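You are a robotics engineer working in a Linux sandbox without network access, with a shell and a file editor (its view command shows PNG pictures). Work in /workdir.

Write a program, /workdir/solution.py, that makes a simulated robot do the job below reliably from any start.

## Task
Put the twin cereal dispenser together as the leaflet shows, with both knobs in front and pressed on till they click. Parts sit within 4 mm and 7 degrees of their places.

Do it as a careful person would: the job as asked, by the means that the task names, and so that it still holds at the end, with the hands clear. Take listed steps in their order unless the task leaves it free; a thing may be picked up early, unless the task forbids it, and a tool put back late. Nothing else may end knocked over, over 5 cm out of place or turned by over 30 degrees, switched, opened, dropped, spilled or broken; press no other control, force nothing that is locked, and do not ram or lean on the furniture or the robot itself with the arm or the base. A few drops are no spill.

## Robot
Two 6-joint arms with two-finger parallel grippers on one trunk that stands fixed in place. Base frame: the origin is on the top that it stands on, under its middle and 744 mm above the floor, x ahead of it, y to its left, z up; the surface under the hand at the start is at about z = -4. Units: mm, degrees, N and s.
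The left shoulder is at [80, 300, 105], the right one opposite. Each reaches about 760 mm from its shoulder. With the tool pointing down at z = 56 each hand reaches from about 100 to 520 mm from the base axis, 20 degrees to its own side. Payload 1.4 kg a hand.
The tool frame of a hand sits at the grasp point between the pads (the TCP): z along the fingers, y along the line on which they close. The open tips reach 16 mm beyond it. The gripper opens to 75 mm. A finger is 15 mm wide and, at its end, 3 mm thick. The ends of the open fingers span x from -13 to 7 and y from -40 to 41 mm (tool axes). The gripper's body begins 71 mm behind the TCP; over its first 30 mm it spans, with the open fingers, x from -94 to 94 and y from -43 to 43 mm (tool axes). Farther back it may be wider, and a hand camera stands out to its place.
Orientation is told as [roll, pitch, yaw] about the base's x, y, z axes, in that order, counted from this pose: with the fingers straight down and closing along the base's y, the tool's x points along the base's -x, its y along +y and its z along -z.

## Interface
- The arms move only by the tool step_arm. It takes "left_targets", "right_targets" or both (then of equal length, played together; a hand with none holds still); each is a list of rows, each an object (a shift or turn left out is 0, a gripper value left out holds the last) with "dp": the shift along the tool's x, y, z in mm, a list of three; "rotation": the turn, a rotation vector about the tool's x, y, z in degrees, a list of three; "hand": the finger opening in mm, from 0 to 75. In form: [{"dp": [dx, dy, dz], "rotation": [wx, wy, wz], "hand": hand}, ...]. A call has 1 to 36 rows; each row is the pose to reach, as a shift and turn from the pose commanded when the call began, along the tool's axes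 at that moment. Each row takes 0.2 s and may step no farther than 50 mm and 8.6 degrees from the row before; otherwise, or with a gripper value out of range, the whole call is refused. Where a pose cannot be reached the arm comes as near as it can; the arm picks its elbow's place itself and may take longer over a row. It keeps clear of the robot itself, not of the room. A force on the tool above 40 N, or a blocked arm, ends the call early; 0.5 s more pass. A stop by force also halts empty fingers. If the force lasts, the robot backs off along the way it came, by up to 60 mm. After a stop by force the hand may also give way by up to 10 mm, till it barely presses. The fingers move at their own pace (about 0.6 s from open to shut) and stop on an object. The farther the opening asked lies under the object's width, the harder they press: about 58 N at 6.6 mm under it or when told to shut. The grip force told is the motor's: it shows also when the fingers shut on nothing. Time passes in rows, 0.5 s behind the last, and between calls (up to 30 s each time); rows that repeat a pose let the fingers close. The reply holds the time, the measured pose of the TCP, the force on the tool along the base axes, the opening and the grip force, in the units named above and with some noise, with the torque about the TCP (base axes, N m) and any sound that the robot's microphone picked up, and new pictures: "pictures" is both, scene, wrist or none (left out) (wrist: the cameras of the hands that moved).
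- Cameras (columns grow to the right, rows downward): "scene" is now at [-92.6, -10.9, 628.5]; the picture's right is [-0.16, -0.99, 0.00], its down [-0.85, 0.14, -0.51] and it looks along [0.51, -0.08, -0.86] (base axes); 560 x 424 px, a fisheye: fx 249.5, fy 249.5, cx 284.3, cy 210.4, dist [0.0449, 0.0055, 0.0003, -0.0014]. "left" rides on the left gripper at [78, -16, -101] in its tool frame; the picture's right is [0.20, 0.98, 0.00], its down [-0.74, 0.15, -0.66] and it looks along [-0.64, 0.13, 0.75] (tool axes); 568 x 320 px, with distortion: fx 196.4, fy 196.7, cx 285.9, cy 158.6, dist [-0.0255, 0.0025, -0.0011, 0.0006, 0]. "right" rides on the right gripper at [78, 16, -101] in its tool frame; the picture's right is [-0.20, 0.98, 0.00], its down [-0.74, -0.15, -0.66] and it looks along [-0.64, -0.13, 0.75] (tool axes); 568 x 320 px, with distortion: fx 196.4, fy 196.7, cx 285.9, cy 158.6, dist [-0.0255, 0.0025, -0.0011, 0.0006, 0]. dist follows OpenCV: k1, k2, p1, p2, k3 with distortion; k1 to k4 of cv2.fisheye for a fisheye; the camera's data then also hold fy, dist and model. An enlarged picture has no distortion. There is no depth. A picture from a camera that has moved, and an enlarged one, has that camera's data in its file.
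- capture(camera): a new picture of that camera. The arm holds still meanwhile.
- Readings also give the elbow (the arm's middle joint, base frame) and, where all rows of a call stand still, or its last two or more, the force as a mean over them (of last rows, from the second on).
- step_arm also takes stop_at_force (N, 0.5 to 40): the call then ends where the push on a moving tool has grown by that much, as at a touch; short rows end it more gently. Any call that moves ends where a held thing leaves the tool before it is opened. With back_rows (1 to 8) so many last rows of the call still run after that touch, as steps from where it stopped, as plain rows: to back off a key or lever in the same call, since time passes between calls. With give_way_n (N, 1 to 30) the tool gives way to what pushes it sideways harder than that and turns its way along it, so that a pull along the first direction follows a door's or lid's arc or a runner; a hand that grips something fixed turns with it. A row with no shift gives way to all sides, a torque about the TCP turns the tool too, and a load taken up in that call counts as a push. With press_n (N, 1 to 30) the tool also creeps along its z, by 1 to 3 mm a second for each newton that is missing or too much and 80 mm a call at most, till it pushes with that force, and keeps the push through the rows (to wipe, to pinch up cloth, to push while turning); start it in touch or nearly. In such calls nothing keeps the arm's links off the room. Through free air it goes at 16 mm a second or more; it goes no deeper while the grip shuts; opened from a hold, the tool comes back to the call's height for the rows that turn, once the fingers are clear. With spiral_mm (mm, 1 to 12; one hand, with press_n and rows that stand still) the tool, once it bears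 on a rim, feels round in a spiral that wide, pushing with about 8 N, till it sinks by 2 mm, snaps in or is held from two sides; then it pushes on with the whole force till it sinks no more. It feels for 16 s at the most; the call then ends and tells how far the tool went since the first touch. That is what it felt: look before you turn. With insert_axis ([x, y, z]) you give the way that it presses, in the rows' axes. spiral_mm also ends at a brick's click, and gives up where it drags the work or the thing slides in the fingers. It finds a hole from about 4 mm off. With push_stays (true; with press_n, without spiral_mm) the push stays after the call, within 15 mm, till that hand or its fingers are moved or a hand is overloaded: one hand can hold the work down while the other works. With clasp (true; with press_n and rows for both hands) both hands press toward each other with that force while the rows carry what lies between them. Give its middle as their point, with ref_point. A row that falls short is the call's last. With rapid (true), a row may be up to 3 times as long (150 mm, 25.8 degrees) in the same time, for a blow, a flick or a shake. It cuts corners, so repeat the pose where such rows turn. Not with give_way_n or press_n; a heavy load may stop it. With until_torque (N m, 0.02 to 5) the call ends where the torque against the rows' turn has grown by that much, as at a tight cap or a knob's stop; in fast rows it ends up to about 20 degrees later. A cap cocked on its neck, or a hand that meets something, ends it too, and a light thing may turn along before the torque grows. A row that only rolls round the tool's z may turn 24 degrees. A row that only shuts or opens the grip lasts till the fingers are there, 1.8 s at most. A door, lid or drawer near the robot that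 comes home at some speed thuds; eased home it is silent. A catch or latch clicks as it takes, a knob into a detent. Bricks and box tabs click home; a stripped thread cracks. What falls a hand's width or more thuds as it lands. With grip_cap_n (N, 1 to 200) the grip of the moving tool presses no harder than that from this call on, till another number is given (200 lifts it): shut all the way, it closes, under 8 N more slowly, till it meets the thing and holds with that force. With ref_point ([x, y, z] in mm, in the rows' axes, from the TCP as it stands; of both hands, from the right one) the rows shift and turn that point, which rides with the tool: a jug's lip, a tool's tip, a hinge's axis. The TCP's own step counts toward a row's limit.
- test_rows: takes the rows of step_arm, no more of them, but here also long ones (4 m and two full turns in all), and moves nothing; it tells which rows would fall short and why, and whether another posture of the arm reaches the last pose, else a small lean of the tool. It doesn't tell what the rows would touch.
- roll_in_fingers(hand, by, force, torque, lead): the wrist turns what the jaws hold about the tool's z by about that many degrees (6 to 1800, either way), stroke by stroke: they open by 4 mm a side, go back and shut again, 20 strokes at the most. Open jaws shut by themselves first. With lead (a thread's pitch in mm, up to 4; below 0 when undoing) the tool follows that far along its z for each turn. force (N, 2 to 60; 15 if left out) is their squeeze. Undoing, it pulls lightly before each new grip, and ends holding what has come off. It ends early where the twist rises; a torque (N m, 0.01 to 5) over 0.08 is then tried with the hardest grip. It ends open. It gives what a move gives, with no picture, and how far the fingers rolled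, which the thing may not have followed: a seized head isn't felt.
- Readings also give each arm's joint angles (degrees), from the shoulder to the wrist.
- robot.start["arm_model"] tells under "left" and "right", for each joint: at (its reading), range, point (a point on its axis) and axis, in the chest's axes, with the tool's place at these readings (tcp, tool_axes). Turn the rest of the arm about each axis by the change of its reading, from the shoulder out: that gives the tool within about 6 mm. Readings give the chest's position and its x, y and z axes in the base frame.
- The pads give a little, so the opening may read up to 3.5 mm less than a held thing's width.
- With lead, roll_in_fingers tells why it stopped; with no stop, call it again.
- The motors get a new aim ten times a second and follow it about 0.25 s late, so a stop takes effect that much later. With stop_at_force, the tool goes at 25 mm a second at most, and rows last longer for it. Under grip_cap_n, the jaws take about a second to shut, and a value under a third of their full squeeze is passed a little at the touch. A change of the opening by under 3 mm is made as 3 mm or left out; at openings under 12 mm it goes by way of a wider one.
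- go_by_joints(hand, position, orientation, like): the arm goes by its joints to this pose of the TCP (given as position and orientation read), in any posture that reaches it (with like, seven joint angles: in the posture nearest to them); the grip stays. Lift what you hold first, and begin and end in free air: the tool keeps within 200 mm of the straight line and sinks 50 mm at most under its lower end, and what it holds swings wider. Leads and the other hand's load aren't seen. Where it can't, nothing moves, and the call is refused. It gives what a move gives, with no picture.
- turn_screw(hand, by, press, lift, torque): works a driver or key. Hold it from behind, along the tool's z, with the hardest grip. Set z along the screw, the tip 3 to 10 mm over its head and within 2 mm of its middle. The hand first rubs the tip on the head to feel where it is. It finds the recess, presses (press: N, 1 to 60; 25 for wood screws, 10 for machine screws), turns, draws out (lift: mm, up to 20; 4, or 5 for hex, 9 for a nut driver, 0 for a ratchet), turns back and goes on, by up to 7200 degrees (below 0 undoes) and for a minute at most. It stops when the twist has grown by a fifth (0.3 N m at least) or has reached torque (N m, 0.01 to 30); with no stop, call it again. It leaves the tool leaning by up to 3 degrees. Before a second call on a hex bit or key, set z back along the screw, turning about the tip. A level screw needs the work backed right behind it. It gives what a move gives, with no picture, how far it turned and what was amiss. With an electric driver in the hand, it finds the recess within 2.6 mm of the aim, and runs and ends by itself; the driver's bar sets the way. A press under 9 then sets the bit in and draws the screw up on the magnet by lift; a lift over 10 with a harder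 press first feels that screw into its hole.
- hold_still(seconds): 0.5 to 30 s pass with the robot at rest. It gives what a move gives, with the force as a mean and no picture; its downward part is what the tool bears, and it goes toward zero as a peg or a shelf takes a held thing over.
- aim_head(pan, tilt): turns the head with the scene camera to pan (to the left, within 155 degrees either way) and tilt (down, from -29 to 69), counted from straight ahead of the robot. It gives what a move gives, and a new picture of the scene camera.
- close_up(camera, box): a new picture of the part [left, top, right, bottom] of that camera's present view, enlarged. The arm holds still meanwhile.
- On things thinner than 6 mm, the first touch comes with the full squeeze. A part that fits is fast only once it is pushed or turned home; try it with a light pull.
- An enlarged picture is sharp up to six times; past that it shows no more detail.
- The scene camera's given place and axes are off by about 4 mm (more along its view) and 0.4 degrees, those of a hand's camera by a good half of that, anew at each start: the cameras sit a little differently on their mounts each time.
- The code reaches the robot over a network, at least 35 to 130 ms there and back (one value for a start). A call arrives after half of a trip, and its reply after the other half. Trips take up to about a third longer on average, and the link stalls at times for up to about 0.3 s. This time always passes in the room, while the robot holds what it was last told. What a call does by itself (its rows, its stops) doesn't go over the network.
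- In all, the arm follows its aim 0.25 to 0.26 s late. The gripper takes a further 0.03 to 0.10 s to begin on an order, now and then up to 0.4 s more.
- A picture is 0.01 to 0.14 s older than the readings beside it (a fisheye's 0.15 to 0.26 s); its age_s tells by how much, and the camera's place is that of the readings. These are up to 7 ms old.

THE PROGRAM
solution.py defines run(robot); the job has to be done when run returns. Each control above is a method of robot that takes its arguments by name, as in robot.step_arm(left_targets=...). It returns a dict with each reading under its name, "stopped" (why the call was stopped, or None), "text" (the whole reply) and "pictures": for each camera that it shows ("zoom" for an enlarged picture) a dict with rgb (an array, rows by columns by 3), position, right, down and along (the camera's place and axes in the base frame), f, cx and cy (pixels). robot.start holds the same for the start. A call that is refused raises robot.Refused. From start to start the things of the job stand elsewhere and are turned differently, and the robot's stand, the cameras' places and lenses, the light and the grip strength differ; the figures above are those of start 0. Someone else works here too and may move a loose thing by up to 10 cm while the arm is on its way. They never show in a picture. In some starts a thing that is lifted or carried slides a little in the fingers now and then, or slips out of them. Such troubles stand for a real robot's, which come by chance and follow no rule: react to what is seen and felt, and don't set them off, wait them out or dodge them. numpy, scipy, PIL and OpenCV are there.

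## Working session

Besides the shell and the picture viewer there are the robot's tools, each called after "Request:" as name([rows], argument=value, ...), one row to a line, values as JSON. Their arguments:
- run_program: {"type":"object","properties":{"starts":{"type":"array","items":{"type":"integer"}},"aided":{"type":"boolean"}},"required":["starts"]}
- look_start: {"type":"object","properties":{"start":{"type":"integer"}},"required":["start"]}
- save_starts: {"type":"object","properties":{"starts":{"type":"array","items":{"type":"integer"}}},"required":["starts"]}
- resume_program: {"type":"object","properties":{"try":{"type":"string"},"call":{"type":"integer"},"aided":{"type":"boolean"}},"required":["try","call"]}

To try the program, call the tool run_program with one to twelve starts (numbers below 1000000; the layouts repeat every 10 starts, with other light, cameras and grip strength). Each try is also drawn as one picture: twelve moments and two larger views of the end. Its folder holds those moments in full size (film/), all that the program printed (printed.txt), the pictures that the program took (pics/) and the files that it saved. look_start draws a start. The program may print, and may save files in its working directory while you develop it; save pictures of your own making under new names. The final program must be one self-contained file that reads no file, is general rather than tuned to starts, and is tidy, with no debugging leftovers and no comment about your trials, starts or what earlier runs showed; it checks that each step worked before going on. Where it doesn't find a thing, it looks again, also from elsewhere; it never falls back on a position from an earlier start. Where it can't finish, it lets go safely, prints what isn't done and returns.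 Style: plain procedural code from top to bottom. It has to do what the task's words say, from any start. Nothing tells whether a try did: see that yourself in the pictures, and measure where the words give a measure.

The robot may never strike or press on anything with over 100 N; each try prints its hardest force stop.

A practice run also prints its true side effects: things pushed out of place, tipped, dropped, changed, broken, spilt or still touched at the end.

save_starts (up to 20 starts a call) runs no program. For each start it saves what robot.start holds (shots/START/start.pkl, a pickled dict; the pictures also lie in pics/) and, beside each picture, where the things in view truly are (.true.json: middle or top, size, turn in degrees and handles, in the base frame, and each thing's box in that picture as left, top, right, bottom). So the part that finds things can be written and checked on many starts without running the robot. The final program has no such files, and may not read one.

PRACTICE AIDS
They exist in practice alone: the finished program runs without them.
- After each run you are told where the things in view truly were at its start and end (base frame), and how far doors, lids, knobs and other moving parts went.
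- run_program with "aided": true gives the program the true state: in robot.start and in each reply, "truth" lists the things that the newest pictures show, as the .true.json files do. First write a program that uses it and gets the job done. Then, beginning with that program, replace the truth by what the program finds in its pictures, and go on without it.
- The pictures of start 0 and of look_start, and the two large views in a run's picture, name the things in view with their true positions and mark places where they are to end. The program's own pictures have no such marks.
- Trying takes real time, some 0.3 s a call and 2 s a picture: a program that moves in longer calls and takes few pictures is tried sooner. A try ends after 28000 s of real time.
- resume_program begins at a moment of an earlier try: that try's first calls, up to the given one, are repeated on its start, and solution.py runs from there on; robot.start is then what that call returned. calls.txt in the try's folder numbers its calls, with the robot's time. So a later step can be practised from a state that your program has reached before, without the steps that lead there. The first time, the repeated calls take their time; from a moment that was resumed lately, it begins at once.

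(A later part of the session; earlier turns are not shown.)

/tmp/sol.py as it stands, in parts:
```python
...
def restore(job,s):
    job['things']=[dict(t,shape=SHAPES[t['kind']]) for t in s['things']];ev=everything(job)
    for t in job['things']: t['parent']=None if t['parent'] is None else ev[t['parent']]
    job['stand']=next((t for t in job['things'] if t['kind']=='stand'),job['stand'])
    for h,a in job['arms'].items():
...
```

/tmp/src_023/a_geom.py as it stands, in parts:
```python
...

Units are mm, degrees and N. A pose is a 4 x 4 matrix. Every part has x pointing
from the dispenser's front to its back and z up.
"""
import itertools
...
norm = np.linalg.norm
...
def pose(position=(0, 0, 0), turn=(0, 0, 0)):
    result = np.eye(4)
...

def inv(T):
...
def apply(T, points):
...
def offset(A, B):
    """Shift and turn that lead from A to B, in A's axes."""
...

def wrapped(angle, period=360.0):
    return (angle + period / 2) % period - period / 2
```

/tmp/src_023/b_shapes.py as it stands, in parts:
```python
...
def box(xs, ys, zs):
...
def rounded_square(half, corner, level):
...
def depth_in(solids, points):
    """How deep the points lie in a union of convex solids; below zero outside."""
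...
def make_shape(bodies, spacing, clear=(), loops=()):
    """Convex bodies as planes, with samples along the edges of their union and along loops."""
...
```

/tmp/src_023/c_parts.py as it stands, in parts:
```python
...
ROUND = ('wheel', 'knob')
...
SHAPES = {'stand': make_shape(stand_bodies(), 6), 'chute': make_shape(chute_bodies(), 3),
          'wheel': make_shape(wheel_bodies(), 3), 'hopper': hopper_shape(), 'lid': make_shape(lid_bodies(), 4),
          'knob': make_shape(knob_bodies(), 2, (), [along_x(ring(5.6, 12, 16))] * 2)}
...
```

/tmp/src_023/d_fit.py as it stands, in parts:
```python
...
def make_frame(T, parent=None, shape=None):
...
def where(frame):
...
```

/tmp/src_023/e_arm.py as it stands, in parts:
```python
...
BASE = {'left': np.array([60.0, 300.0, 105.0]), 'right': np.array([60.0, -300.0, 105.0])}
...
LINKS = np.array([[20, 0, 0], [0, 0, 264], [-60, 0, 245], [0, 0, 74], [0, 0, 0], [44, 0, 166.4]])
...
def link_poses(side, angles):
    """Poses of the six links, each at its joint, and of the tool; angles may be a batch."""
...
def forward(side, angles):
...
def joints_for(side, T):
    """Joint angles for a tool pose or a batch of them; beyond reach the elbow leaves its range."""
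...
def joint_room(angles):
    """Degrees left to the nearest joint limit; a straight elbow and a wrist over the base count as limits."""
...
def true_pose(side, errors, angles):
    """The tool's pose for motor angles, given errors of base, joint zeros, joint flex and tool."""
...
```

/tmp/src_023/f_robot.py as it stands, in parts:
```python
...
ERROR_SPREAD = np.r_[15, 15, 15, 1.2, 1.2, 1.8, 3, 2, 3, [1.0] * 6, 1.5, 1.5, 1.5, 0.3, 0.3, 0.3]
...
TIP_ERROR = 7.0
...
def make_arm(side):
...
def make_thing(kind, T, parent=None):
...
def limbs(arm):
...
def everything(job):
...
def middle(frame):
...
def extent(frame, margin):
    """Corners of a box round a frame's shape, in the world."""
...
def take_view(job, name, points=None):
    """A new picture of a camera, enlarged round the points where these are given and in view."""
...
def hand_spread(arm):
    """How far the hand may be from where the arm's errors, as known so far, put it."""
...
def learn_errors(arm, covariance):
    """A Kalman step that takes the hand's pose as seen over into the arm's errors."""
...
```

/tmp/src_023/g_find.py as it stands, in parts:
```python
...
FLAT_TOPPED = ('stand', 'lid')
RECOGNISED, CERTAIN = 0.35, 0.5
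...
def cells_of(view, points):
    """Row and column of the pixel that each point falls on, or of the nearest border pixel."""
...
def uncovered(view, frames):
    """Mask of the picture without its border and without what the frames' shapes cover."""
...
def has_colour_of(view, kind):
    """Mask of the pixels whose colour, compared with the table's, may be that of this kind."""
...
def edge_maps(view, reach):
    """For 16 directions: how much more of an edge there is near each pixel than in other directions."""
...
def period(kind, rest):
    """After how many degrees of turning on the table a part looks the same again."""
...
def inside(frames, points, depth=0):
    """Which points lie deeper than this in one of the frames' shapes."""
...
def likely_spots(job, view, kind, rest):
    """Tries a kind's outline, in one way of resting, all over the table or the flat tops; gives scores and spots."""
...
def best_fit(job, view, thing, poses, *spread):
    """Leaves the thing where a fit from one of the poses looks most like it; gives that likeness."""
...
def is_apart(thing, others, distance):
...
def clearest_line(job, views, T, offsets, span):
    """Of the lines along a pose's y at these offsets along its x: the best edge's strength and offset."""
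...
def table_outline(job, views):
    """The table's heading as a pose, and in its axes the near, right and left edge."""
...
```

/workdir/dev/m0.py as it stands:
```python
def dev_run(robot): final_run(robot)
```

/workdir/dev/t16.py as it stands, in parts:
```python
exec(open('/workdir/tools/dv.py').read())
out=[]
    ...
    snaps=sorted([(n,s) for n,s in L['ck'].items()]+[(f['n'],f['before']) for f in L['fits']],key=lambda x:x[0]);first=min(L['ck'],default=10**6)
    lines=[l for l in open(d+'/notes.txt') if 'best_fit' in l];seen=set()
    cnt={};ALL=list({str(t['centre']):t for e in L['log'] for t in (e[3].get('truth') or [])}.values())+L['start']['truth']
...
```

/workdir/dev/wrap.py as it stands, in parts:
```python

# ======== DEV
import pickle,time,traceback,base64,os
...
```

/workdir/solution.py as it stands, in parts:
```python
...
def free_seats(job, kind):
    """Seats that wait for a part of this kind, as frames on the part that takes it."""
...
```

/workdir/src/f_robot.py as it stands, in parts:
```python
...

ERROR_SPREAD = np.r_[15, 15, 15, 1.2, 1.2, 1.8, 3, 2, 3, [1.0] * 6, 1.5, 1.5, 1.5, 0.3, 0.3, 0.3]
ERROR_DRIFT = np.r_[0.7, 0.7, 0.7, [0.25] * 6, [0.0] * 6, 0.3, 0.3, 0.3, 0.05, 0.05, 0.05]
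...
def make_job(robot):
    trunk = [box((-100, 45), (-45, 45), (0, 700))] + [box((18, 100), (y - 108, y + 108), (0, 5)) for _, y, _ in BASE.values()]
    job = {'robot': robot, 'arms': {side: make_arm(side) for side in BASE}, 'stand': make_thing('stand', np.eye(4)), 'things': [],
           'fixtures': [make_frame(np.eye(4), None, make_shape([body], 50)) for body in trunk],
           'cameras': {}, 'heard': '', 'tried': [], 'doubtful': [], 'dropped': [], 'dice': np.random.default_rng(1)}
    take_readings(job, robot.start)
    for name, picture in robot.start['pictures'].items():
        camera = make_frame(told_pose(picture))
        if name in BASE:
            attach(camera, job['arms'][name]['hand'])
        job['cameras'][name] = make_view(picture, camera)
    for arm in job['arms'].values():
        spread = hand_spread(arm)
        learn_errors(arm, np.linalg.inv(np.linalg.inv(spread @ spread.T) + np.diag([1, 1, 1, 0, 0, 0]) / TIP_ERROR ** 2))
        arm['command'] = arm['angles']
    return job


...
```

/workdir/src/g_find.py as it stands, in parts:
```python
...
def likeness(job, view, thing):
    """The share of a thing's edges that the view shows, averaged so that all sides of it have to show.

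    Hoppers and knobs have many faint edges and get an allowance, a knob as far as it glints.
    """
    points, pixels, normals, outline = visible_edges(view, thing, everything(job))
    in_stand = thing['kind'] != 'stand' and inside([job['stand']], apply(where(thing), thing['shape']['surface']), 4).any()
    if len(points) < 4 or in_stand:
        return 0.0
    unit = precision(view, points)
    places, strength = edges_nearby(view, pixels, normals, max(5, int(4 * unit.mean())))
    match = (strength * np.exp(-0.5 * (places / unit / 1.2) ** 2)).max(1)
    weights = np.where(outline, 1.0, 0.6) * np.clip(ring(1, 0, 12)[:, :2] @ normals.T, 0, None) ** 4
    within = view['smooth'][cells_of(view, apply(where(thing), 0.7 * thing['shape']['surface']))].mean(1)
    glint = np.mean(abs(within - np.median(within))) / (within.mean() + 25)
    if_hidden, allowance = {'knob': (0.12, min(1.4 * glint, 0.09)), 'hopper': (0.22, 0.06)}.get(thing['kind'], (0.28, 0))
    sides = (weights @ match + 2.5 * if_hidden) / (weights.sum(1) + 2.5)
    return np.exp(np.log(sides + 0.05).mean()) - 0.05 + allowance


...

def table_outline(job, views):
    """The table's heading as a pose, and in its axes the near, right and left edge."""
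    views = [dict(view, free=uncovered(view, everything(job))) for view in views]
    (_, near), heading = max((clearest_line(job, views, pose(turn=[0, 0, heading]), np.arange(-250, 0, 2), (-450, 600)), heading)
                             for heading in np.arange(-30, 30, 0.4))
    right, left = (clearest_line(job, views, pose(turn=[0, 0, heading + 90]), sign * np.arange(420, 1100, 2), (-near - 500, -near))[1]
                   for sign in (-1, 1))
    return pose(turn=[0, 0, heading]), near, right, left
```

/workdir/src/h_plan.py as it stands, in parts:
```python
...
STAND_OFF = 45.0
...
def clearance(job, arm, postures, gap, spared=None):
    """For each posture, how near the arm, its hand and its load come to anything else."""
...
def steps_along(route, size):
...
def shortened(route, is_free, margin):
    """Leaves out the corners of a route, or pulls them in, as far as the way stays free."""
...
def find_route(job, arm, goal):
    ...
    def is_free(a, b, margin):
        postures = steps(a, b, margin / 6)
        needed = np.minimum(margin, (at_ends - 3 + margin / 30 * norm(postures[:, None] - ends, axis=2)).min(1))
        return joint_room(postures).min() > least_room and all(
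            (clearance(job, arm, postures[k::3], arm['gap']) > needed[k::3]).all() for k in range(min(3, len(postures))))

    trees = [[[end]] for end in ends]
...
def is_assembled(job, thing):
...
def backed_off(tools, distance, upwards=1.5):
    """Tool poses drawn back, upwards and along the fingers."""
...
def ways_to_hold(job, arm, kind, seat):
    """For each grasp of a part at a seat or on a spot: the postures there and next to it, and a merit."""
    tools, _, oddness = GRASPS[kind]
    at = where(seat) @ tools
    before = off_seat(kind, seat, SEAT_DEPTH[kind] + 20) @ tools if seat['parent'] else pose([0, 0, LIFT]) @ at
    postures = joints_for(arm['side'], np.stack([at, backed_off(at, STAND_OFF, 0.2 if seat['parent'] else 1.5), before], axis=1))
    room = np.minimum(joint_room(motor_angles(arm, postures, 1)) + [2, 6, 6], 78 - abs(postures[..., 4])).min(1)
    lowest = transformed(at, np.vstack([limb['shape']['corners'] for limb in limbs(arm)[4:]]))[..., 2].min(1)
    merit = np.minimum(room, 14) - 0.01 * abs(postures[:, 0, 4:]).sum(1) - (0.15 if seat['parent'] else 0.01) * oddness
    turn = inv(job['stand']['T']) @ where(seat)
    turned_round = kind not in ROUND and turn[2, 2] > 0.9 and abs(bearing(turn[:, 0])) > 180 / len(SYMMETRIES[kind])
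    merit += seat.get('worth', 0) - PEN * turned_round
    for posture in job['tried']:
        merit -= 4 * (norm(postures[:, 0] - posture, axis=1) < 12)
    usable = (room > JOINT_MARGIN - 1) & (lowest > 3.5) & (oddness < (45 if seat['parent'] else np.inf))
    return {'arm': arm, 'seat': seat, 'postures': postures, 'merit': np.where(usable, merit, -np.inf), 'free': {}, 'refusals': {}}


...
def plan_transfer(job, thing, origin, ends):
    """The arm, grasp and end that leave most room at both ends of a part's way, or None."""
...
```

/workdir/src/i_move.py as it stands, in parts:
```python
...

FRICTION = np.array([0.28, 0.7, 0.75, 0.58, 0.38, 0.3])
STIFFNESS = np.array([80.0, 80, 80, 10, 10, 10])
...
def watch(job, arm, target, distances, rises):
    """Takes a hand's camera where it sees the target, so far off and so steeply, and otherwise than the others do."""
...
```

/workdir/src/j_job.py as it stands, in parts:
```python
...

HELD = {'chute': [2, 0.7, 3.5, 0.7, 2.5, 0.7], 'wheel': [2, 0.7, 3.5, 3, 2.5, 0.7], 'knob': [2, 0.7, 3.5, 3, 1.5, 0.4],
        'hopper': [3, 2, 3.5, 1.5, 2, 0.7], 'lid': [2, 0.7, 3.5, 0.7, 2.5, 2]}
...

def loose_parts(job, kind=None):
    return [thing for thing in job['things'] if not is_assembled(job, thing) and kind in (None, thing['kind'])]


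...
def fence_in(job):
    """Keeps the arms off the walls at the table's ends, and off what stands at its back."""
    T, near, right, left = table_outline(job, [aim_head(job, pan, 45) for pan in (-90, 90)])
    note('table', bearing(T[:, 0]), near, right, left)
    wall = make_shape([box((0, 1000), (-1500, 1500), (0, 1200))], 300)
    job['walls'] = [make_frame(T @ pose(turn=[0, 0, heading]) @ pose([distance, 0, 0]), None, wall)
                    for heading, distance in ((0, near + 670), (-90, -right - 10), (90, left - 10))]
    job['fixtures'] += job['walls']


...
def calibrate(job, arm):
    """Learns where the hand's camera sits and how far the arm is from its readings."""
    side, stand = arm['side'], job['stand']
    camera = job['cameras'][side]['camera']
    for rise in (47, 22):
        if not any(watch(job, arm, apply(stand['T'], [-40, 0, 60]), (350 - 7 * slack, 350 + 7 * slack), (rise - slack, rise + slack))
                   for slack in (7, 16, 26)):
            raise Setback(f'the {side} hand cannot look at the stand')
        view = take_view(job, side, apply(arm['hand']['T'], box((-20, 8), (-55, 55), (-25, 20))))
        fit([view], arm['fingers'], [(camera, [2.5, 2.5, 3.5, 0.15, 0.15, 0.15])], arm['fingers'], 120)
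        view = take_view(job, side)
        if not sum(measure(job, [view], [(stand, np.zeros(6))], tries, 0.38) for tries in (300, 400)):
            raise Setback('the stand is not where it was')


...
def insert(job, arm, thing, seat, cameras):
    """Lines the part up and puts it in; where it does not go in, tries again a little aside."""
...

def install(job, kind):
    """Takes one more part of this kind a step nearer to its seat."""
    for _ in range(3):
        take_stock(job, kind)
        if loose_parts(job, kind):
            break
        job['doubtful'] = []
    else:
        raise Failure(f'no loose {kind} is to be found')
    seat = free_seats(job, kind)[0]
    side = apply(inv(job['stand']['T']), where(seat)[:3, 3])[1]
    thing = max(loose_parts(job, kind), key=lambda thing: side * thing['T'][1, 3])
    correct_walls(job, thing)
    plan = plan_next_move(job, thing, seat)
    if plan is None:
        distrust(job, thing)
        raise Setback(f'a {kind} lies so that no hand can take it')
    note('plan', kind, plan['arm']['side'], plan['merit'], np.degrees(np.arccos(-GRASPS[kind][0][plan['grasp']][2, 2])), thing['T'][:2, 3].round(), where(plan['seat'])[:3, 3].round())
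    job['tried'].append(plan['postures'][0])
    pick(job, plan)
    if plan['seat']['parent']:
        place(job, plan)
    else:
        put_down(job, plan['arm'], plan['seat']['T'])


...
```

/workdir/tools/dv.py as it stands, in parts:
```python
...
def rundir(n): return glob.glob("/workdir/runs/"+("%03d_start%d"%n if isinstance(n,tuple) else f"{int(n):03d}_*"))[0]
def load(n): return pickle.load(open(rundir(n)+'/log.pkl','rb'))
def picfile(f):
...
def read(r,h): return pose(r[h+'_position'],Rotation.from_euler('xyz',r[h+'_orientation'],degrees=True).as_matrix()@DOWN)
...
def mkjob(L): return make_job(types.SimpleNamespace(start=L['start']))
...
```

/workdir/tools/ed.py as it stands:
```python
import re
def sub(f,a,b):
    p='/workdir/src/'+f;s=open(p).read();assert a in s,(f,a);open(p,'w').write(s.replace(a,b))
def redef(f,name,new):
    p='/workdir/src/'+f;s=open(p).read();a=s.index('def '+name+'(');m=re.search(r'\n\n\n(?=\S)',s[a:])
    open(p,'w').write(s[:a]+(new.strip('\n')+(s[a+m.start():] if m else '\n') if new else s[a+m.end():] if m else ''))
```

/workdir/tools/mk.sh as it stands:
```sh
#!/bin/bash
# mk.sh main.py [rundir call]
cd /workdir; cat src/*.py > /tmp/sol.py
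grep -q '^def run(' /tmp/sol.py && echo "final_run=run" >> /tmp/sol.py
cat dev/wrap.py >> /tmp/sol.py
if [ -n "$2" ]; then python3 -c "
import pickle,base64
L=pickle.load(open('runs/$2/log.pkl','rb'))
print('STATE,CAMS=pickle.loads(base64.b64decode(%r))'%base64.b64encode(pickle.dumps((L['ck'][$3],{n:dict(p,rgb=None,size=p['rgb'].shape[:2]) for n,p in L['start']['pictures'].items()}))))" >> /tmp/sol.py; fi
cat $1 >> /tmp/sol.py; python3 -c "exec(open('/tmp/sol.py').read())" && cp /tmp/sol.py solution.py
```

```bash
cd /workdir && cat > /tmp/e.py <<'E'
import sys;sys.path.insert(0,'tools')
from ed import *
sub('h_plan.py',"PEN * turned_round","10 * turned_round")
sub('h_plan.py',"PEN = 0\n","")
E
python3 /tmp/e.py; cat > /tmp/q.py <<'E'
exec(open('/workdir/tools/dv.py').read())
for d in sorted(glob.glob('runs/02[13]*')):
    try: L=pickle.load(open(d+'/log.pkl','rb'))
    except Exception: continue
    job=mkjob(L);restore(job,dict(L['fits'][-1]['after'],fix=[]))
    print(d[5:],[(t['kind'][0],round(wrapped(offset(job['stand']['T'],where(t))[3],60))) for t in job['things'] if t['kind'] in ROUND and is_assembled(job,t)],[l.replace('[',' ').split()[7] for l in open(d+'/notes.txt') if 'seated wheel' in l or 'seated knob' in l])
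E
python3 /tmp/q.py; python3 -c "
import json,glob
d=json.load(open(glob.glob('/workdir/shots/0/pics/*scene*.true.json')[0]));print({k:(v if k!='things' else v[2]) for k,v in d.items()})" | cut -c1-1500; ls v | head -50
```

```text
021_start102 [('w', 11), ('w', -6), ('k', 3), ('k', 1)] ['11.4', '-0.79', '2.4', '-1.78']
021_start110 [('w', -12), ('w', -11)] ['-11.77', '-11.31']
021_start112 [('w', 12), ('w', 9), ('k', 2), ('k', 2)] ['10.48', '10.51', '1.97', '0.37']
021_start118 [('w', -5), ('w', -12), ('k', -3), ('k', -2)] ['-3.52', '-10.69', '-3.24', '-5.86']
021_start121 [('w', 12), ('w', -12), ('k', 0), ('k', 1)] ['-10.56', '-0.24', '2.57', '3.17']
021_start129 [('w', 11), ('w', 11), ('k', 0), ('k', 0)] ['-2.04', '11.13', '-0.68', '-6.1']
021_start135 [('w', 11), ('w', -7), ('k', -2), ('k', 0)] ['-0.94', '10.39', '1.06', '-1.8']
023_start200 [('w', -2), ('w', 12), ('k', 13), ('k', 0)] ['-0.64', '-0.53', '-0.34', '0.27']
023_start201 [('w', 11), ('w', 9), ('k', 2), ('k', -2)] ['12.55', '-0.17', '2.48', '-1.14']
023_start202 [('w', 12), ('w', 12), ('k', 6), ('k', -3)] ['11.46', '-0.75', '-5.62', '-5.63']
023_start203 [('w', 4), ('w', 10), ('k', 1), ('k', 0)] ['3.5', '10.49', '-2.14', '4.22']
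023_start204 [('w', 10), ('w', -12), ('k', 2), ('k', 0)] ['-0.65', '-9.2', '0.92', '0.9']
023_start205 [('w', 13), ('k', 2), ('k', -1), ('w', -11)] ['-10.06', '9.9', '2.26', '-0.69']
023_start206 [('w', 12), ('w', -7), ('k', 1), ('k', -5)] ['11.12', '-0.3', '0.87', '-2.36']
023_start207 [('w', 11), ('w', 11), ('k', 1), ('k', 2)] ['10.83', '10.85', '2.45', '-1.66']
023_start208 [('w', -4), ('w', -3), ('k', 1), ('k', 0)] ['-3.62', '-0.4', '0.05', '1.01']
{'time_s': 0.0, 'things': {'name': 'paddle wheel', 'centre': [259.0, 401.0, 17.0], 'size': [46.0, 41.0, 84.0], 'yaw': -76.0, 'tilt': 90, 'foot_top_z': [-4.0, 37.0], 'box': [124, 221, 139, 247]}}
a.png
b.png
```

```bash
cd /workdir && ls runs/002*/pics | head -20; ls pics | head; ls runs/002* | head -20
```

```text
000_left.json
000_left.png
000_right.json
000_right.png
000_scene.json
000_scene.png
001_zoom.json
001_zoom.png
002_zoom.json
002_zoom.png
003_zoom.json
003_zoom.png
004_zoom.json
004_zoom.png
005_zoom.json
005_zoom.png
006_zoom.json
006_zoom.png
007_zoom.json
007_zoom.png
calls.txt
film
film.png
pics
printed.txt
solution.py
```

View /workdir/runs/002_start0/pics/001_zoom.png

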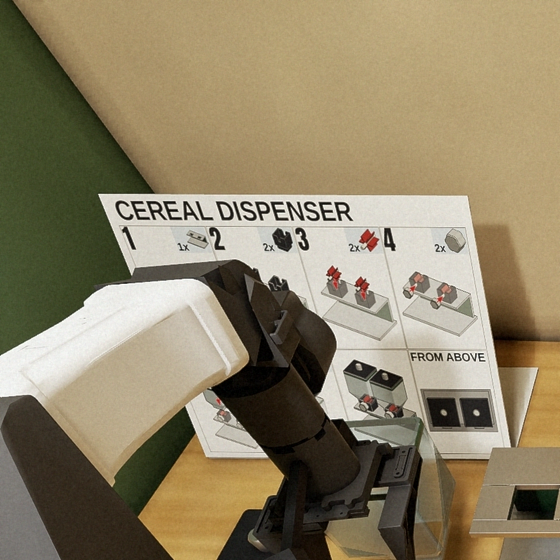

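```bash
cd /workdir && cat > /tmp/e.py <<'E'
import sys;sys.path.insert(0,'tools')
from ed import *
sub('j_job.py',"""            install(job, kind)
        except""","""            if free_seats(job, kind):
                install(job, kind)
        except""")
sub('a_geom.py','''

def wrapped(angle, period=360.0):
    return (angle + period / 2) % period - period / 2
''','')
E
python3 /tmp/e.py; sed -i 's/^# ======== DEV/# ======== DEV\ndef wrapped(a,p=360.): return (a+p\/2)%p-p\/2/' dev/wrap.py; echo 'def wrapped(a,p=360.): return (a+p/2)%p-p/2' >> tools/dv.py
cat > tools/final.py <<'E'
import glob,re
s='\n\n\n'.join(open(f).read().strip('\n') for f in sorted(glob.glob('/workdir/src/*.py')))+'\n'
s=''.join(l for l in s.splitlines(True) if not re.match(r'\s*(note|checkpoint|vs_truth)\(',l))
exec(compile(s,'solution.py','exec'),{})
open('/workdir/dev/final.py','w').write(s)
E
python3 tools/final.py; awk 'length>120{print FILENAME":"FNR": "$0}' src/*.py | grep -v 'note(' | sed 's#src/##'; python3 -m pyflakes dev/final.py 2>&1 | head -3; python3 - <<'E'
import re,ast
s=open('/workdir/dev/final.py').read();t=ast.parse(s)
for n in t.body:
    names=[n.name] if isinstance(n,(ast.FunctionDef,ast.ClassDef)) else [x.id for a in getattr(n,'targets',[]) for x in ast.walk(a) if isinstance(x,ast.Name)]
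    for m in names:
        if len(re.findall(r'\b'+m+r'\b',s))<2: print('unused',m)
print([n.name for n in t.body if isinstance(n,ast.FunctionDef) and not ast.get_docstring(n) and n.end_lineno-n.lineno>3])
E
```

```text
c_parts.py:19:     half = [box((-29, 29), (25.9, 29), (18.5, 62)), box((25.6, 29), (-5.7, 5.7), (18.5, 40.2)), cheek, cheek * [1, -1, 1]]
c_parts.py:40:     return make_shape([funnel, collar] + band, 4, (0, 1), [rounded_square(55.3, 5.4, 140.9), rounded_square(25.9, 5.4, 8.6)])
e_arm.py:95:     bodies = [[np.vstack([ring(38, -105, 12), ring(38, -30, 12)]), motor + LINKS[0]], [np.vstack([motor, motor + LINKS[1]])],
f_robot.py:31:     trunk = [box((-100, 45), (-45, 45), (0, 700))] + [box((18, 100), (y - 108, y + 108), (0, 5)) for _, y, _ in BASE.values()]
f_robot.py:32:     job = {'robot': robot, 'arms': {side: make_arm(side) for side in BASE}, 'stand': make_thing('stand', np.eye(4)), 'things': [],
f_robot.py:43:         learn_errors(arm, np.linalg.inv(np.linalg.inv(spread @ spread.T) + np.diag([1, 1, 1, 0, 0, 0]) / TIP_ERROR ** 2))
f_robot.py:106:     nudged = [true_pose(arm['side'], errors, arm['angles']) for errors in arm['errors'] + 0.01 * np.eye(len(ERROR_SPREAD))]
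g_find.py:67:     return np.any([depth_in(frame['shape']['solids'], apply(inv(where(frame)), points)) > depth for frame in frames], axis=0)
g_find.py:79:         spots = spots[inside([thing for thing in job['things'] if thing['kind'] in FLAT_TOPPED], spots + [0, 0, level - 4])]
g_find.py:84:     maps = free * edge_maps(view, max(1, round(0.6 * step * view['f'] / norm(spots.mean(0) - where(view['camera'])[:3, 3]))))
g_find.py:90:         spots = spots[(free & has_colour_of(view, 'table'))[beside].sum(1) > (0.6 if kind == 'knob' else 0.3) * free[beside].sum(1)]
g_find.py:111:     in_stand = thing['kind'] != 'stand' and inside([job['stand']], apply(where(thing), thing['shape']['surface']), 4).any()
g_find.py:120:     if_hidden, allowance = {'knob': (0.12, min(1.4 * glint, 0.09)), 'hopper': (0.22, 0.06)}.get(thing['kind'], (0.28, 0))
g_find.py:147:             if len(tried) < (2 if level else 5) and all(norm(spot[:3, 3] - other[:3, 3]) > min(reach / 3, 28) for other in tried):
g_find.py:155:         if len(certain) < count and len(checked) < 8 and is_apart(thing, job['things'] + certain, reach / 2 + 15) and is_apart(thing, checked, 6):
g_find.py:184:         strength = strength + (ahead * view['free'][cells_of(view, points)] * power ** 2 / (power ** 2 + 0.03 ** 2)).sum(1)
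g_find.py:191:     (_, near), heading = max((clearest_line(job, views, pose(turn=[0, 0, heading]), np.arange(-250, 0, 2), (-450, 600)), heading)
g_find.py:193:     right, left = (clearest_line(job, views, pose(turn=[0, 0, heading + 90]), sign * np.arange(420, 1100, 2), (-near - 500, -near))[1]
h_plan.py:88:             (clearance(job, arm, postures[k::3], arm['gap']) > needed[k::3]).all() for k in range(min(3, len(postures))))
h_plan.py:102:                     return steps_along(shortened((grown[-1] + partner[::-1])[::-1 if attempt % 2 else 1], is_free, margin), 3)
h_plan.py:108:     return (forward(arm['side'], route)[:, 2, 3] + 12 * np.maximum(0, 25 - clearance(job, arm, route, arm['gap']))).sum()
h_plan.py:118:     seats = [make_frame(pose(spot, [-rotvec(holder['T'])[0] if kind == 'knob' else 0, 0, 0]), holder) for holder in job['things'] for spot in spots
h_plan.py:155:     postures = joints_for(arm['side'], np.stack([at, backed_off(at, STAND_OFF, 0.2 if seat['parent'] else 1.5), before], axis=1))
h_plan.py:165:     return {'arm': arm, 'seat': seat, 'postures': postures, 'merit': np.where(usable, merit, -np.inf), 'free': {}, 'refusals': {}}
h_plan.py:172:         end['free'][k] = clearance(job, end['arm'], end['postures'][k], gap, thing).min() + (6 if end['seat']['parent'] else 0)
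h_plan.py:185:     starts = [ways_to_hold(job, arm, kind, make_frame(origin @ turn)) for arm in job['arms'].values() for turn in SYMMETRIES[kind]]
h_plan.py:226:         for spot, onward in [(spot, plan_transfer(job, thing, spot['T'], ends)) for spot in itertools.islice(spots, 90)]:
i_move.py:158:         if joint_room(posture) > 10 and abs(posture[4]) < 60 and abs(posture[0] - heading) < 80 and clearance(job, arm, posture, 75)[0] > 30:
i_move.py:159:             own = [make_frame(T, None, limb['shape']) for limb, T in zip(limbs(arm), link_poses(side, posture)[[0, 1, 2, 3, 6, 6]])]
j_job.py:7: SEATED = {'stand': [1, 1, 0, 0, 0, 0.5], 'chute': [0.8, 0.8, 0.4, 0.5, 0.5, 1.2], 'wheel': [1.2, 0.5, 0.4, 10, 0.7, 0.7],
j_job.py:116:         if not any(watch(job, arm, apply(stand['T'], [-40, 0, 60]), (350 - 7 * slack, 350 + 7 * slack), (rise - slack, rise + slack))
python3.13: No module named pyflakes
['pose', 'stand_bodies', 'chute_bodies', 'knob_bodies', 'finger_shape', 'palm_shape', 'link_shapes', 'make_arm', 'make_job', 'place_arm', 'take_readings', 'call', 'travel', 'seek_parts', 'look_at_part', 'look_at_load', 'pick', 'let_go', 'place', 'put_down', 'run']
```

```bash
cd /workdir && cat > /tmp/e.py <<'E'
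import sys;sys.path.insert(0,'tools')
from ed import *
def doc(f,name,text):
    import re
    s=open('src/'+f).read();m=re.search(r'^def %s\(.*\):\n'%name,s,re.M);open('src/'+f,'w').write(s[:m.end()]+'    """%s"""\n'%text+s[m.end():])
sub('a_geom.py','''Units are mm''','''Parts are found and measured by fitting their shapes to the edges in the pictures. Each
part is picked up, lined up before its seat by sight, put in, and checked once it is let go.

Units are mm''')
sub('a_geom.py','''from the dispenser's front to its back and z up.
''','''from the dispenser's front to its back and z up. A frame is a pose, relative to a
parent frame if it has one, with a shape. A posture is an arm's six true joint angles.
''')
sub('c_parts.py',"(18.5, 40.2)), cheek, cheek * [1, -1, 1]]","(18.5, 40.2)),\n            cheek, cheek * [1, -1, 1]]")
sub('c_parts.py',"    return make_shape([funnel, collar] + band, 4, (0, 1), [rounded_square(55.3, 5.4, 140.9), rounded_square(25.9, 5.4, 8.6)])",
"    loops = [rounded_square(55.3, 5.4, 140.9), rounded_square(25.9, 5.4, 8.6)]\n    return make_shape([funnel, collar] + band, 4, (0, 1), loops)")
sub('e_arm.py',"motor + LINKS[0]], [np.vstack","motor + LINKS[0]],\n              [np.vstack")
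sub('f_robot.py',"""    trunk = [box((-100, 45), (-45, 45), (0, 700))] + [box((18, 100), (y - 108, y + 108), (0, 5)) for _, y, _ in BASE.values()]
    job = {'robot': robot, 'arms': {side: make_arm(side) for side in BASE}, 'stand': make_thing('stand', np.eye(4)), 'things': [],
           'fixtures': [make_frame(np.eye(4), None, make_shape([body], 50)) for body in trunk],
""","""    trunk = box((-100, 45), (-45, 45), (0, 700))
    plates = [box((18, 100), (y - 108, y + 108), (0, 5)) for _, y, _ in BASE.values()]
    job = {'robot': robot, 'arms': {side: make_arm(side) for side in BASE},
           'stand': make_thing('stand', np.eye(4)), 'things': [], 'walls': [],
           'fixtures': [make_frame(np.eye(4), None, make_shape([body], 50)) for body in [trunk] + plates],
""")
sub('f_robot.py',"""        spread = hand_spread(arm)
        learn_errors(arm, np.linalg.inv(np.linalg.inv(spread @ spread.T) + np.diag([1, 1, 1, 0, 0, 0]) / TIP_ERROR ** 2))
""","""        spread, reading = hand_spread(arm), np.diag([1, 1, 1, 0, 0, 0]) / TIP_ERROR ** 2
        learn_errors(arm, np.linalg.inv(np.linalg.inv(spread @ spread.T) + reading))
""")
sub('f_robot.py',"""    nudged = [true_pose(arm['side'], errors, arm['angles']) for errors in arm['errors'] + 0.01 * np.eye(len(ERROR_SPREAD))]""",
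"""    nudged = [true_pose(arm['side'], arm['errors'] + 0.01 * unit, arm['angles']) for unit in np.eye(len(ERROR_SPREAD))]""")
sub('f_robot.py',"ERROR_SPREAD = np.r_","# How large the errors of true_pose may be, and how much they may change from one posture to another.\nERROR_SPREAD = np.r_")
sub('g_find.py',"""    return np.any([depth_in(frame['shape']['solids'], apply(inv(where(frame)), points)) > depth for frame in frames], axis=0)""",
"""    depths = [depth_in(frame['shape']['solids'], apply(inv(where(frame)), points)) for frame in frames]
    return np.max(depths, axis=0) > depth""")
sub('g_find.py',"""        spots = spots[inside([thing for thing in job['things'] if thing['kind'] in FLAT_TOPPED], spots + [0, 0, level - 4])]""",
"""        tops = [thing for thing in job['things'] if thing['kind'] in FLAT_TOPPED]
        spots = spots[inside(tops, spots + [0, 0, level - 4])]""")
sub('g_find.py',"""    maps = free * edge_maps(view, max(1, round(0.6 * step * view['f'] / norm(spots.mean(0) - where(view['camera'])[:3, 3]))))""",
"""    scale = view['f'] / norm(spots.mean(0) - where(view['camera'])[:3, 3])
    maps = free * edge_maps(view, max(1, round(0.6 * step * scale)))""")
sub('g_find.py',"""        spots = spots[(free & has_colour_of(view, 'table'))[beside].sum(1) > (0.6 if kind == 'knob' else 0.3) * free[beside].sum(1)]""",
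"""        bare = free & has_colour_of(view, 'table')
        spots = spots[bare[beside].sum(1) > (0.6 if kind == 'knob' else 0.3) * free[beside].sum(1)]""")
sub('g_find.py',"""    in_stand = thing['kind'] != 'stand' and inside([job['stand']], apply(where(thing), thing['shape']['surface']), 4).any()
    if len(points) < 4 or in_stand:
""","""    kind, surface = thing['kind'], thing['shape']['surface']
    if len(points) < 4 or (kind != 'stand' and inside([job['stand']], apply(where(thing), surface), 4).any()):
""")
sub('g_find.py',"0.7 * thing['shape']['surface']","0.7 * surface")
sub('g_find.py',".get(thing['kind'], (0.28, 0))",".get(kind, (0.28, 0))")
redef('g_find.py','search','''def candidates(job, views, kind, rests, levels):
    """What may be things of a kind in the views, the likeliest first, each with the spot that it rests on."""
    size, results = np.ptp(SHAPES[kind]['corners'], axis=0)[:2].max(), []
    for view, rest, level in itertools.product(views, rests, levels):
        tried, raised = [], pose([0, 0, level]) @ rest
        for score, spot in likely_spots(job, view, kind, raised):
            is_new = all(norm(spot[:3, 3] - other[:3, 3]) > min(size / 3, 28) for other in tried)
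            if is_new and len(tried) < (2 if level else 5):
                tried.append(spot)
                thing = make_thing(kind, spot @ raised)
                share = best_fit(job, view, thing, [thing['T']], 2 + size / 50, 4)
                thing['doubt'] = 0.08 * sum(norm(middle(thing) - point) < 15 for point in job['doubtful'])
                results.append((score + share - thing['doubt'], thing, thing['T'] @ inv(rest)))
    return [result[1:] for result in sorted(results, key=lambda result: -result[0])]


def search(job, views, name, kind, count, rests, levels=(0,)):
    """Up to so many things of a kind that the views show, each checked in an enlarged picture."""
    apart, checked, found = np.ptp(SHAPES[kind]['corners'], axis=0)[:2].max() / 2 + 15, [], []
    for thing, spot in candidates(job, views, kind, rests, levels):
        certain = [other for other in checked if other['share'] > CERTAIN]
        if len(certain) >= count or len(checked) >= 8:
            break
        if is_apart(thing, job['things'] + certain, apart) and is_apart(thing, checked, 6):
            thing['view'] = take_view(job, name, extent(thing, 12))
            poses = [spot @ pose(turn=[0, 0, heading]) @ rest for rest in rests
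                     for heading in np.arange(0, period(kind, rest), 30 if kind == 'knob' else 90)]
            spread = (7, 2, 8) if kind == 'stand' else (4, 6)
            thing['share'] = best_fit(job, thing['view'], thing, poses, *spread) - thing['doubt']
            checked.append(thing)
    for thing in sorted(checked, key=lambda thing: -thing['share']):
        if thing['share'] > RECOGNISED and is_apart(thing, found, apart):
            found.append(thing)
    return found[:count]
''')
sub('g_find.py',"""        strength = strength + (ahead * view['free'][cells_of(view, points)] * power ** 2 / (power ** 2 + 0.03 ** 2)).sum(1)""",
"""        shown = ahead & view['free'][cells_of(view, points)]
        strength = strength + (shown * power ** 2 / (power ** 2 + 0.03 ** 2)).sum(1)""")
redef('g_find.py','table_outline','''def table_outline(job, views):
    """The table's heading as a pose, and in its axes the near, right and left edge."""
    views = [dict(view, free=uncovered(view, everything(job))) for view in views]
    behind, beside = np.arange(-250, 0, 2), np.arange(420, 1100, 2)
    (_, near), heading = max((clearest_line(job, views, pose(turn=[0, 0, heading]), behind, (-450, 600)), heading)
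                             for heading in np.arange(-30, 30, 0.4))
    right, left = (clearest_line(job, views, pose(turn=[0, 0, heading + 90]), sign * beside, (-near - 500, -near))[1]
                   for sign in (-1, 1))
    return pose(turn=[0, 0, heading]), near, right, left
''')
sub('h_plan.py',"""        return joint_room(postures).min() > least_room and all(
            (clearance(job, arm, postures[k::3], arm['gap']) > needed[k::3]).all() for k in range(min(3, len(postures))))
""","""        thirds = (slice(k, None, 3) for k in range(min(3, len(postures))))
        return joint_room(postures).min() > least_room and all(
            (clearance(job, arm, postures[third], arm['gap']) > needed[third]).all() for third in thirds)
""")
sub('h_plan.py',"""                    return steps_along(shortened((grown[-1] + partner[::-1])[::-1 if attempt % 2 else 1], is_free, margin), 3)
""","""                    route = (grown[-1] + partner[::-1])[::-1 if attempt % 2 else 1]
                    return steps_along(shortened(route, is_free, margin), 3)
""")
sub('h_plan.py',"""    return (forward(arm['side'], route)[:, 2, 3] + 12 * np.maximum(0, 25 - clearance(job, arm, route, arm['gap']))).sum()""",
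"""    nearness = np.maximum(0, 25 - clearance(job, arm, route, arm['gap']))
    return (forward(arm['side'], route)[:, 2, 3] + 12 * nearness).sum()""")
sub('h_plan.py',"""holder) for holder in job['things'] for spot in spots
             if holder['kind'] == holder_kind and is_assembled(job, holder)]""","""holder)
             for holder in job['things'] if holder['kind'] == holder_kind and is_assembled(job, holder)
             for spot in spots]""")
sub('h_plan.py',"""    postures = joints_for(arm['side'], np.stack([at, backed_off(at, STAND_OFF, 0.2 if seat['parent'] else 1.5), before], axis=1))""",
"""    drawn_back = backed_off(at, STAND_OFF, 0.2 if seat['parent'] else 1.5)
    postures = joints_for(arm['side'], np.stack([at, drawn_back, before], axis=1))""")
sub('h_plan.py',"np.where(usable, merit, -np.inf), 'free'","np.where(usable, merit, -np.inf),\n            'free'")
sub('h_plan.py',"""        end['free'][k] = clearance(job, end['arm'], end['postures'][k], gap, thing).min() + (6 if end['seat']['parent'] else 0)""",
"""        allowance = 6 if end['seat']['parent'] else 0
        end['free'][k] = clearance(job, end['arm'], end['postures'][k], gap, thing).min() + allowance""")
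sub('h_plan.py',"make_frame(origin @ turn)) for arm in","make_frame(origin @ turn))\n              for arm in")
sub('h_plan.py',"""        for spot, onward in [(spot, plan_transfer(job, thing, spot['T'], ends)) for spot in itertools.islice(spots, 90)]:
""","""        stops = [(spot, plan_transfer(job, thing, spot['T'], ends)) for spot in itertools.islice(spots, 90)]
        for spot, onward in stops:
""")
sub('i_move.py',"""        if joint_room(posture) > 10 and abs(posture[4]) < 60 and abs(posture[0] - heading) < 80 and clearance(job, arm, posture, 75)[0] > 30:
            own = [make_frame(T, None, limb['shape']) for limb, T in zip(limbs(arm), link_poses(side, posture)[[0, 1, 2, 3, 6, 6]])]
""","""        at_ease = joint_room(posture) > 10 and abs(posture[4]) < 60 and abs(posture[0] - heading) < 80
        if at_ease and clearance(job, arm, posture, 75)[0] > 30:
            links = link_poses(side, posture)[[0, 1, 2, 3, 6, 6]]
            own = [make_frame(T, None, limb['shape']) for limb, T in zip(limbs(arm), links)]
""")
sub('i_move.py',"FRICTION = np.array","# How many degrees each joint trails its command, and how many N m bend it by a radian.\nFRICTION = np.array")
s=open('src/j_job.py').read()
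a=s.index('HELD = {');b=s.index('def loose_parts')
s=s[:a]+'''# How far a part may be shifted and turned from where it is thought to be: in the hand, and in its seat.
HELD = {'chute': [2, 0.7, 3.5, 0.7, 2.5, 0.7], 'wheel': [2, 0.7, 3.5, 3, 2.5, 0.7], 'knob': [2, 0.7, 3.5, 3, 1.5, 0.4],
        'hopper': [3, 2, 3.5, 1.5, 2, 0.7], 'lid': [2, 0.7, 3.5, 0.7, 2.5, 2]}
SEATED = {'stand': [1, 1, 0, 0, 0, 0.5], 'chute': [0.8, 0.8, 0.4, 0.5, 0.5, 1.2],
          'wheel': [1.2, 0.5, 0.4, 10, 0.7, 0.7], 'knob': [2, 0.4, 0.4, 10, 1, 1],
          'hopper': [1, 1, 1, 1, 1, 1.5], 'lid': [1.5, 1.5, 1.5, 1.5, 1.5, 1.5]}
NUDGES = ((0.0, 0), (0.0, 0), (-1.6, 0), (1.6, 0), (0, 1.5), (0, -1.5), (-3.2, 0), (3.2, 0))


'''+s[b:]
open('src/j_job.py','w').write(s)
sub('j_job.py',"""    camera = job['cameras'][side]['camera']
""","""    camera, front = job['cameras'][side]['camera'], apply(stand['T'], [-40, 0, 60])
""")
sub('j_job.py',"watch(job, arm, apply(stand['T'], [-40, 0, 60]),","watch(job, arm, front,")
doc('f_robot.py','make_job','All that is known about the robot and the things, as it stands at the start.')
doc('f_robot.py','place_arm',"Puts an arm's frames where its readings and its known errors say they are.")
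doc('i_move.py','travel','Takes an arm through free air to a posture, by a short and low way if it carries something.')
doc('j_job.py','seek_parts',"Seeks the missing parts in a camera's views; those that were dropped also on the flat tops.")
doc('j_job.py','pick','Goes to a part, grips and lifts it, and sees how it lies in the hand.')
doc('j_job.py','place',"Carries the held part to its seat and puts it in, with the other hand's camera looking on.")
E
python3 /tmp/e.py; python3 tools/final.py; awk 'length>120{print FILENAME":"FNR": "$0}' dev/final.py; wc dev/final.py; cat dev/t10.py | cut -c1-200
```

```text
 1677 10332 80674 dev/final.py
__name__='x';exec(open('/workdir/dev/t5.py').read())
_w=open('dev/wrap.py').read();exec(_w[_w.index('def vs_truth'):_w.index('def run(')])
def note(*a): print(*a)
def fake(d,job):
    Z=[picfile(f) for f in sorted(glob.glob(d+'/pics/*zoom.png'),key=lambda f:int(f.split('/')[-1].split('_')[0]))[:14]]
    def take_view(job,name,points=None):
        cam=job['cameras']['scene']['camera'];job['n']=job.get('n',0)+1
        def ok(p):
            v=dict(p,camera=cam,size=np.array(p['rgb'].shape[1::-1]));c=points.mean(0);return in_picture(v,project(v,c+.6*(points-c))).mean()+p['f']*1e-5
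        return make_view(max(Z,key=ok),cam)
    def aim_head(job,pan,tilt):
        job['cameras']['scene']=make_view(Z[0],make_frame(pose([0,0,8])@told_pose(Z[0])));return job['cameras']['scene']
    return take_view,aim_head,lambda job:[make_view(p,job['cameras']['scene']['camera']) for p in Z[:3]]
for d in sorted(sum((glob.glob('runs/'+a) for a in sys.argv[1:]),[])):
    if not os.path.exists(d+'/log.pkl'): continue
    job,V,G=scene(d);take_view,aim_head,survey=fake(d,job);t0=time.time()
    find_everything(job,10);print(d[-4:],job['n'],round(time.time()-t0),' '.join('%s%.2f'%(t['kind'][0],t['share']) for t in job['things']));vs_truth(job)
```

```bash
cd /workdir && python3 dev/t10.py '021_start102' 2>&1 | tail -3; tools/mk.sh dev/m0.py
```

```text
t102 16 39 s0.71 c0.61 c0.60 w0.63 w0.62 h0.66 h0.65 l0.60 l0.53 k0.47 k0.45
```

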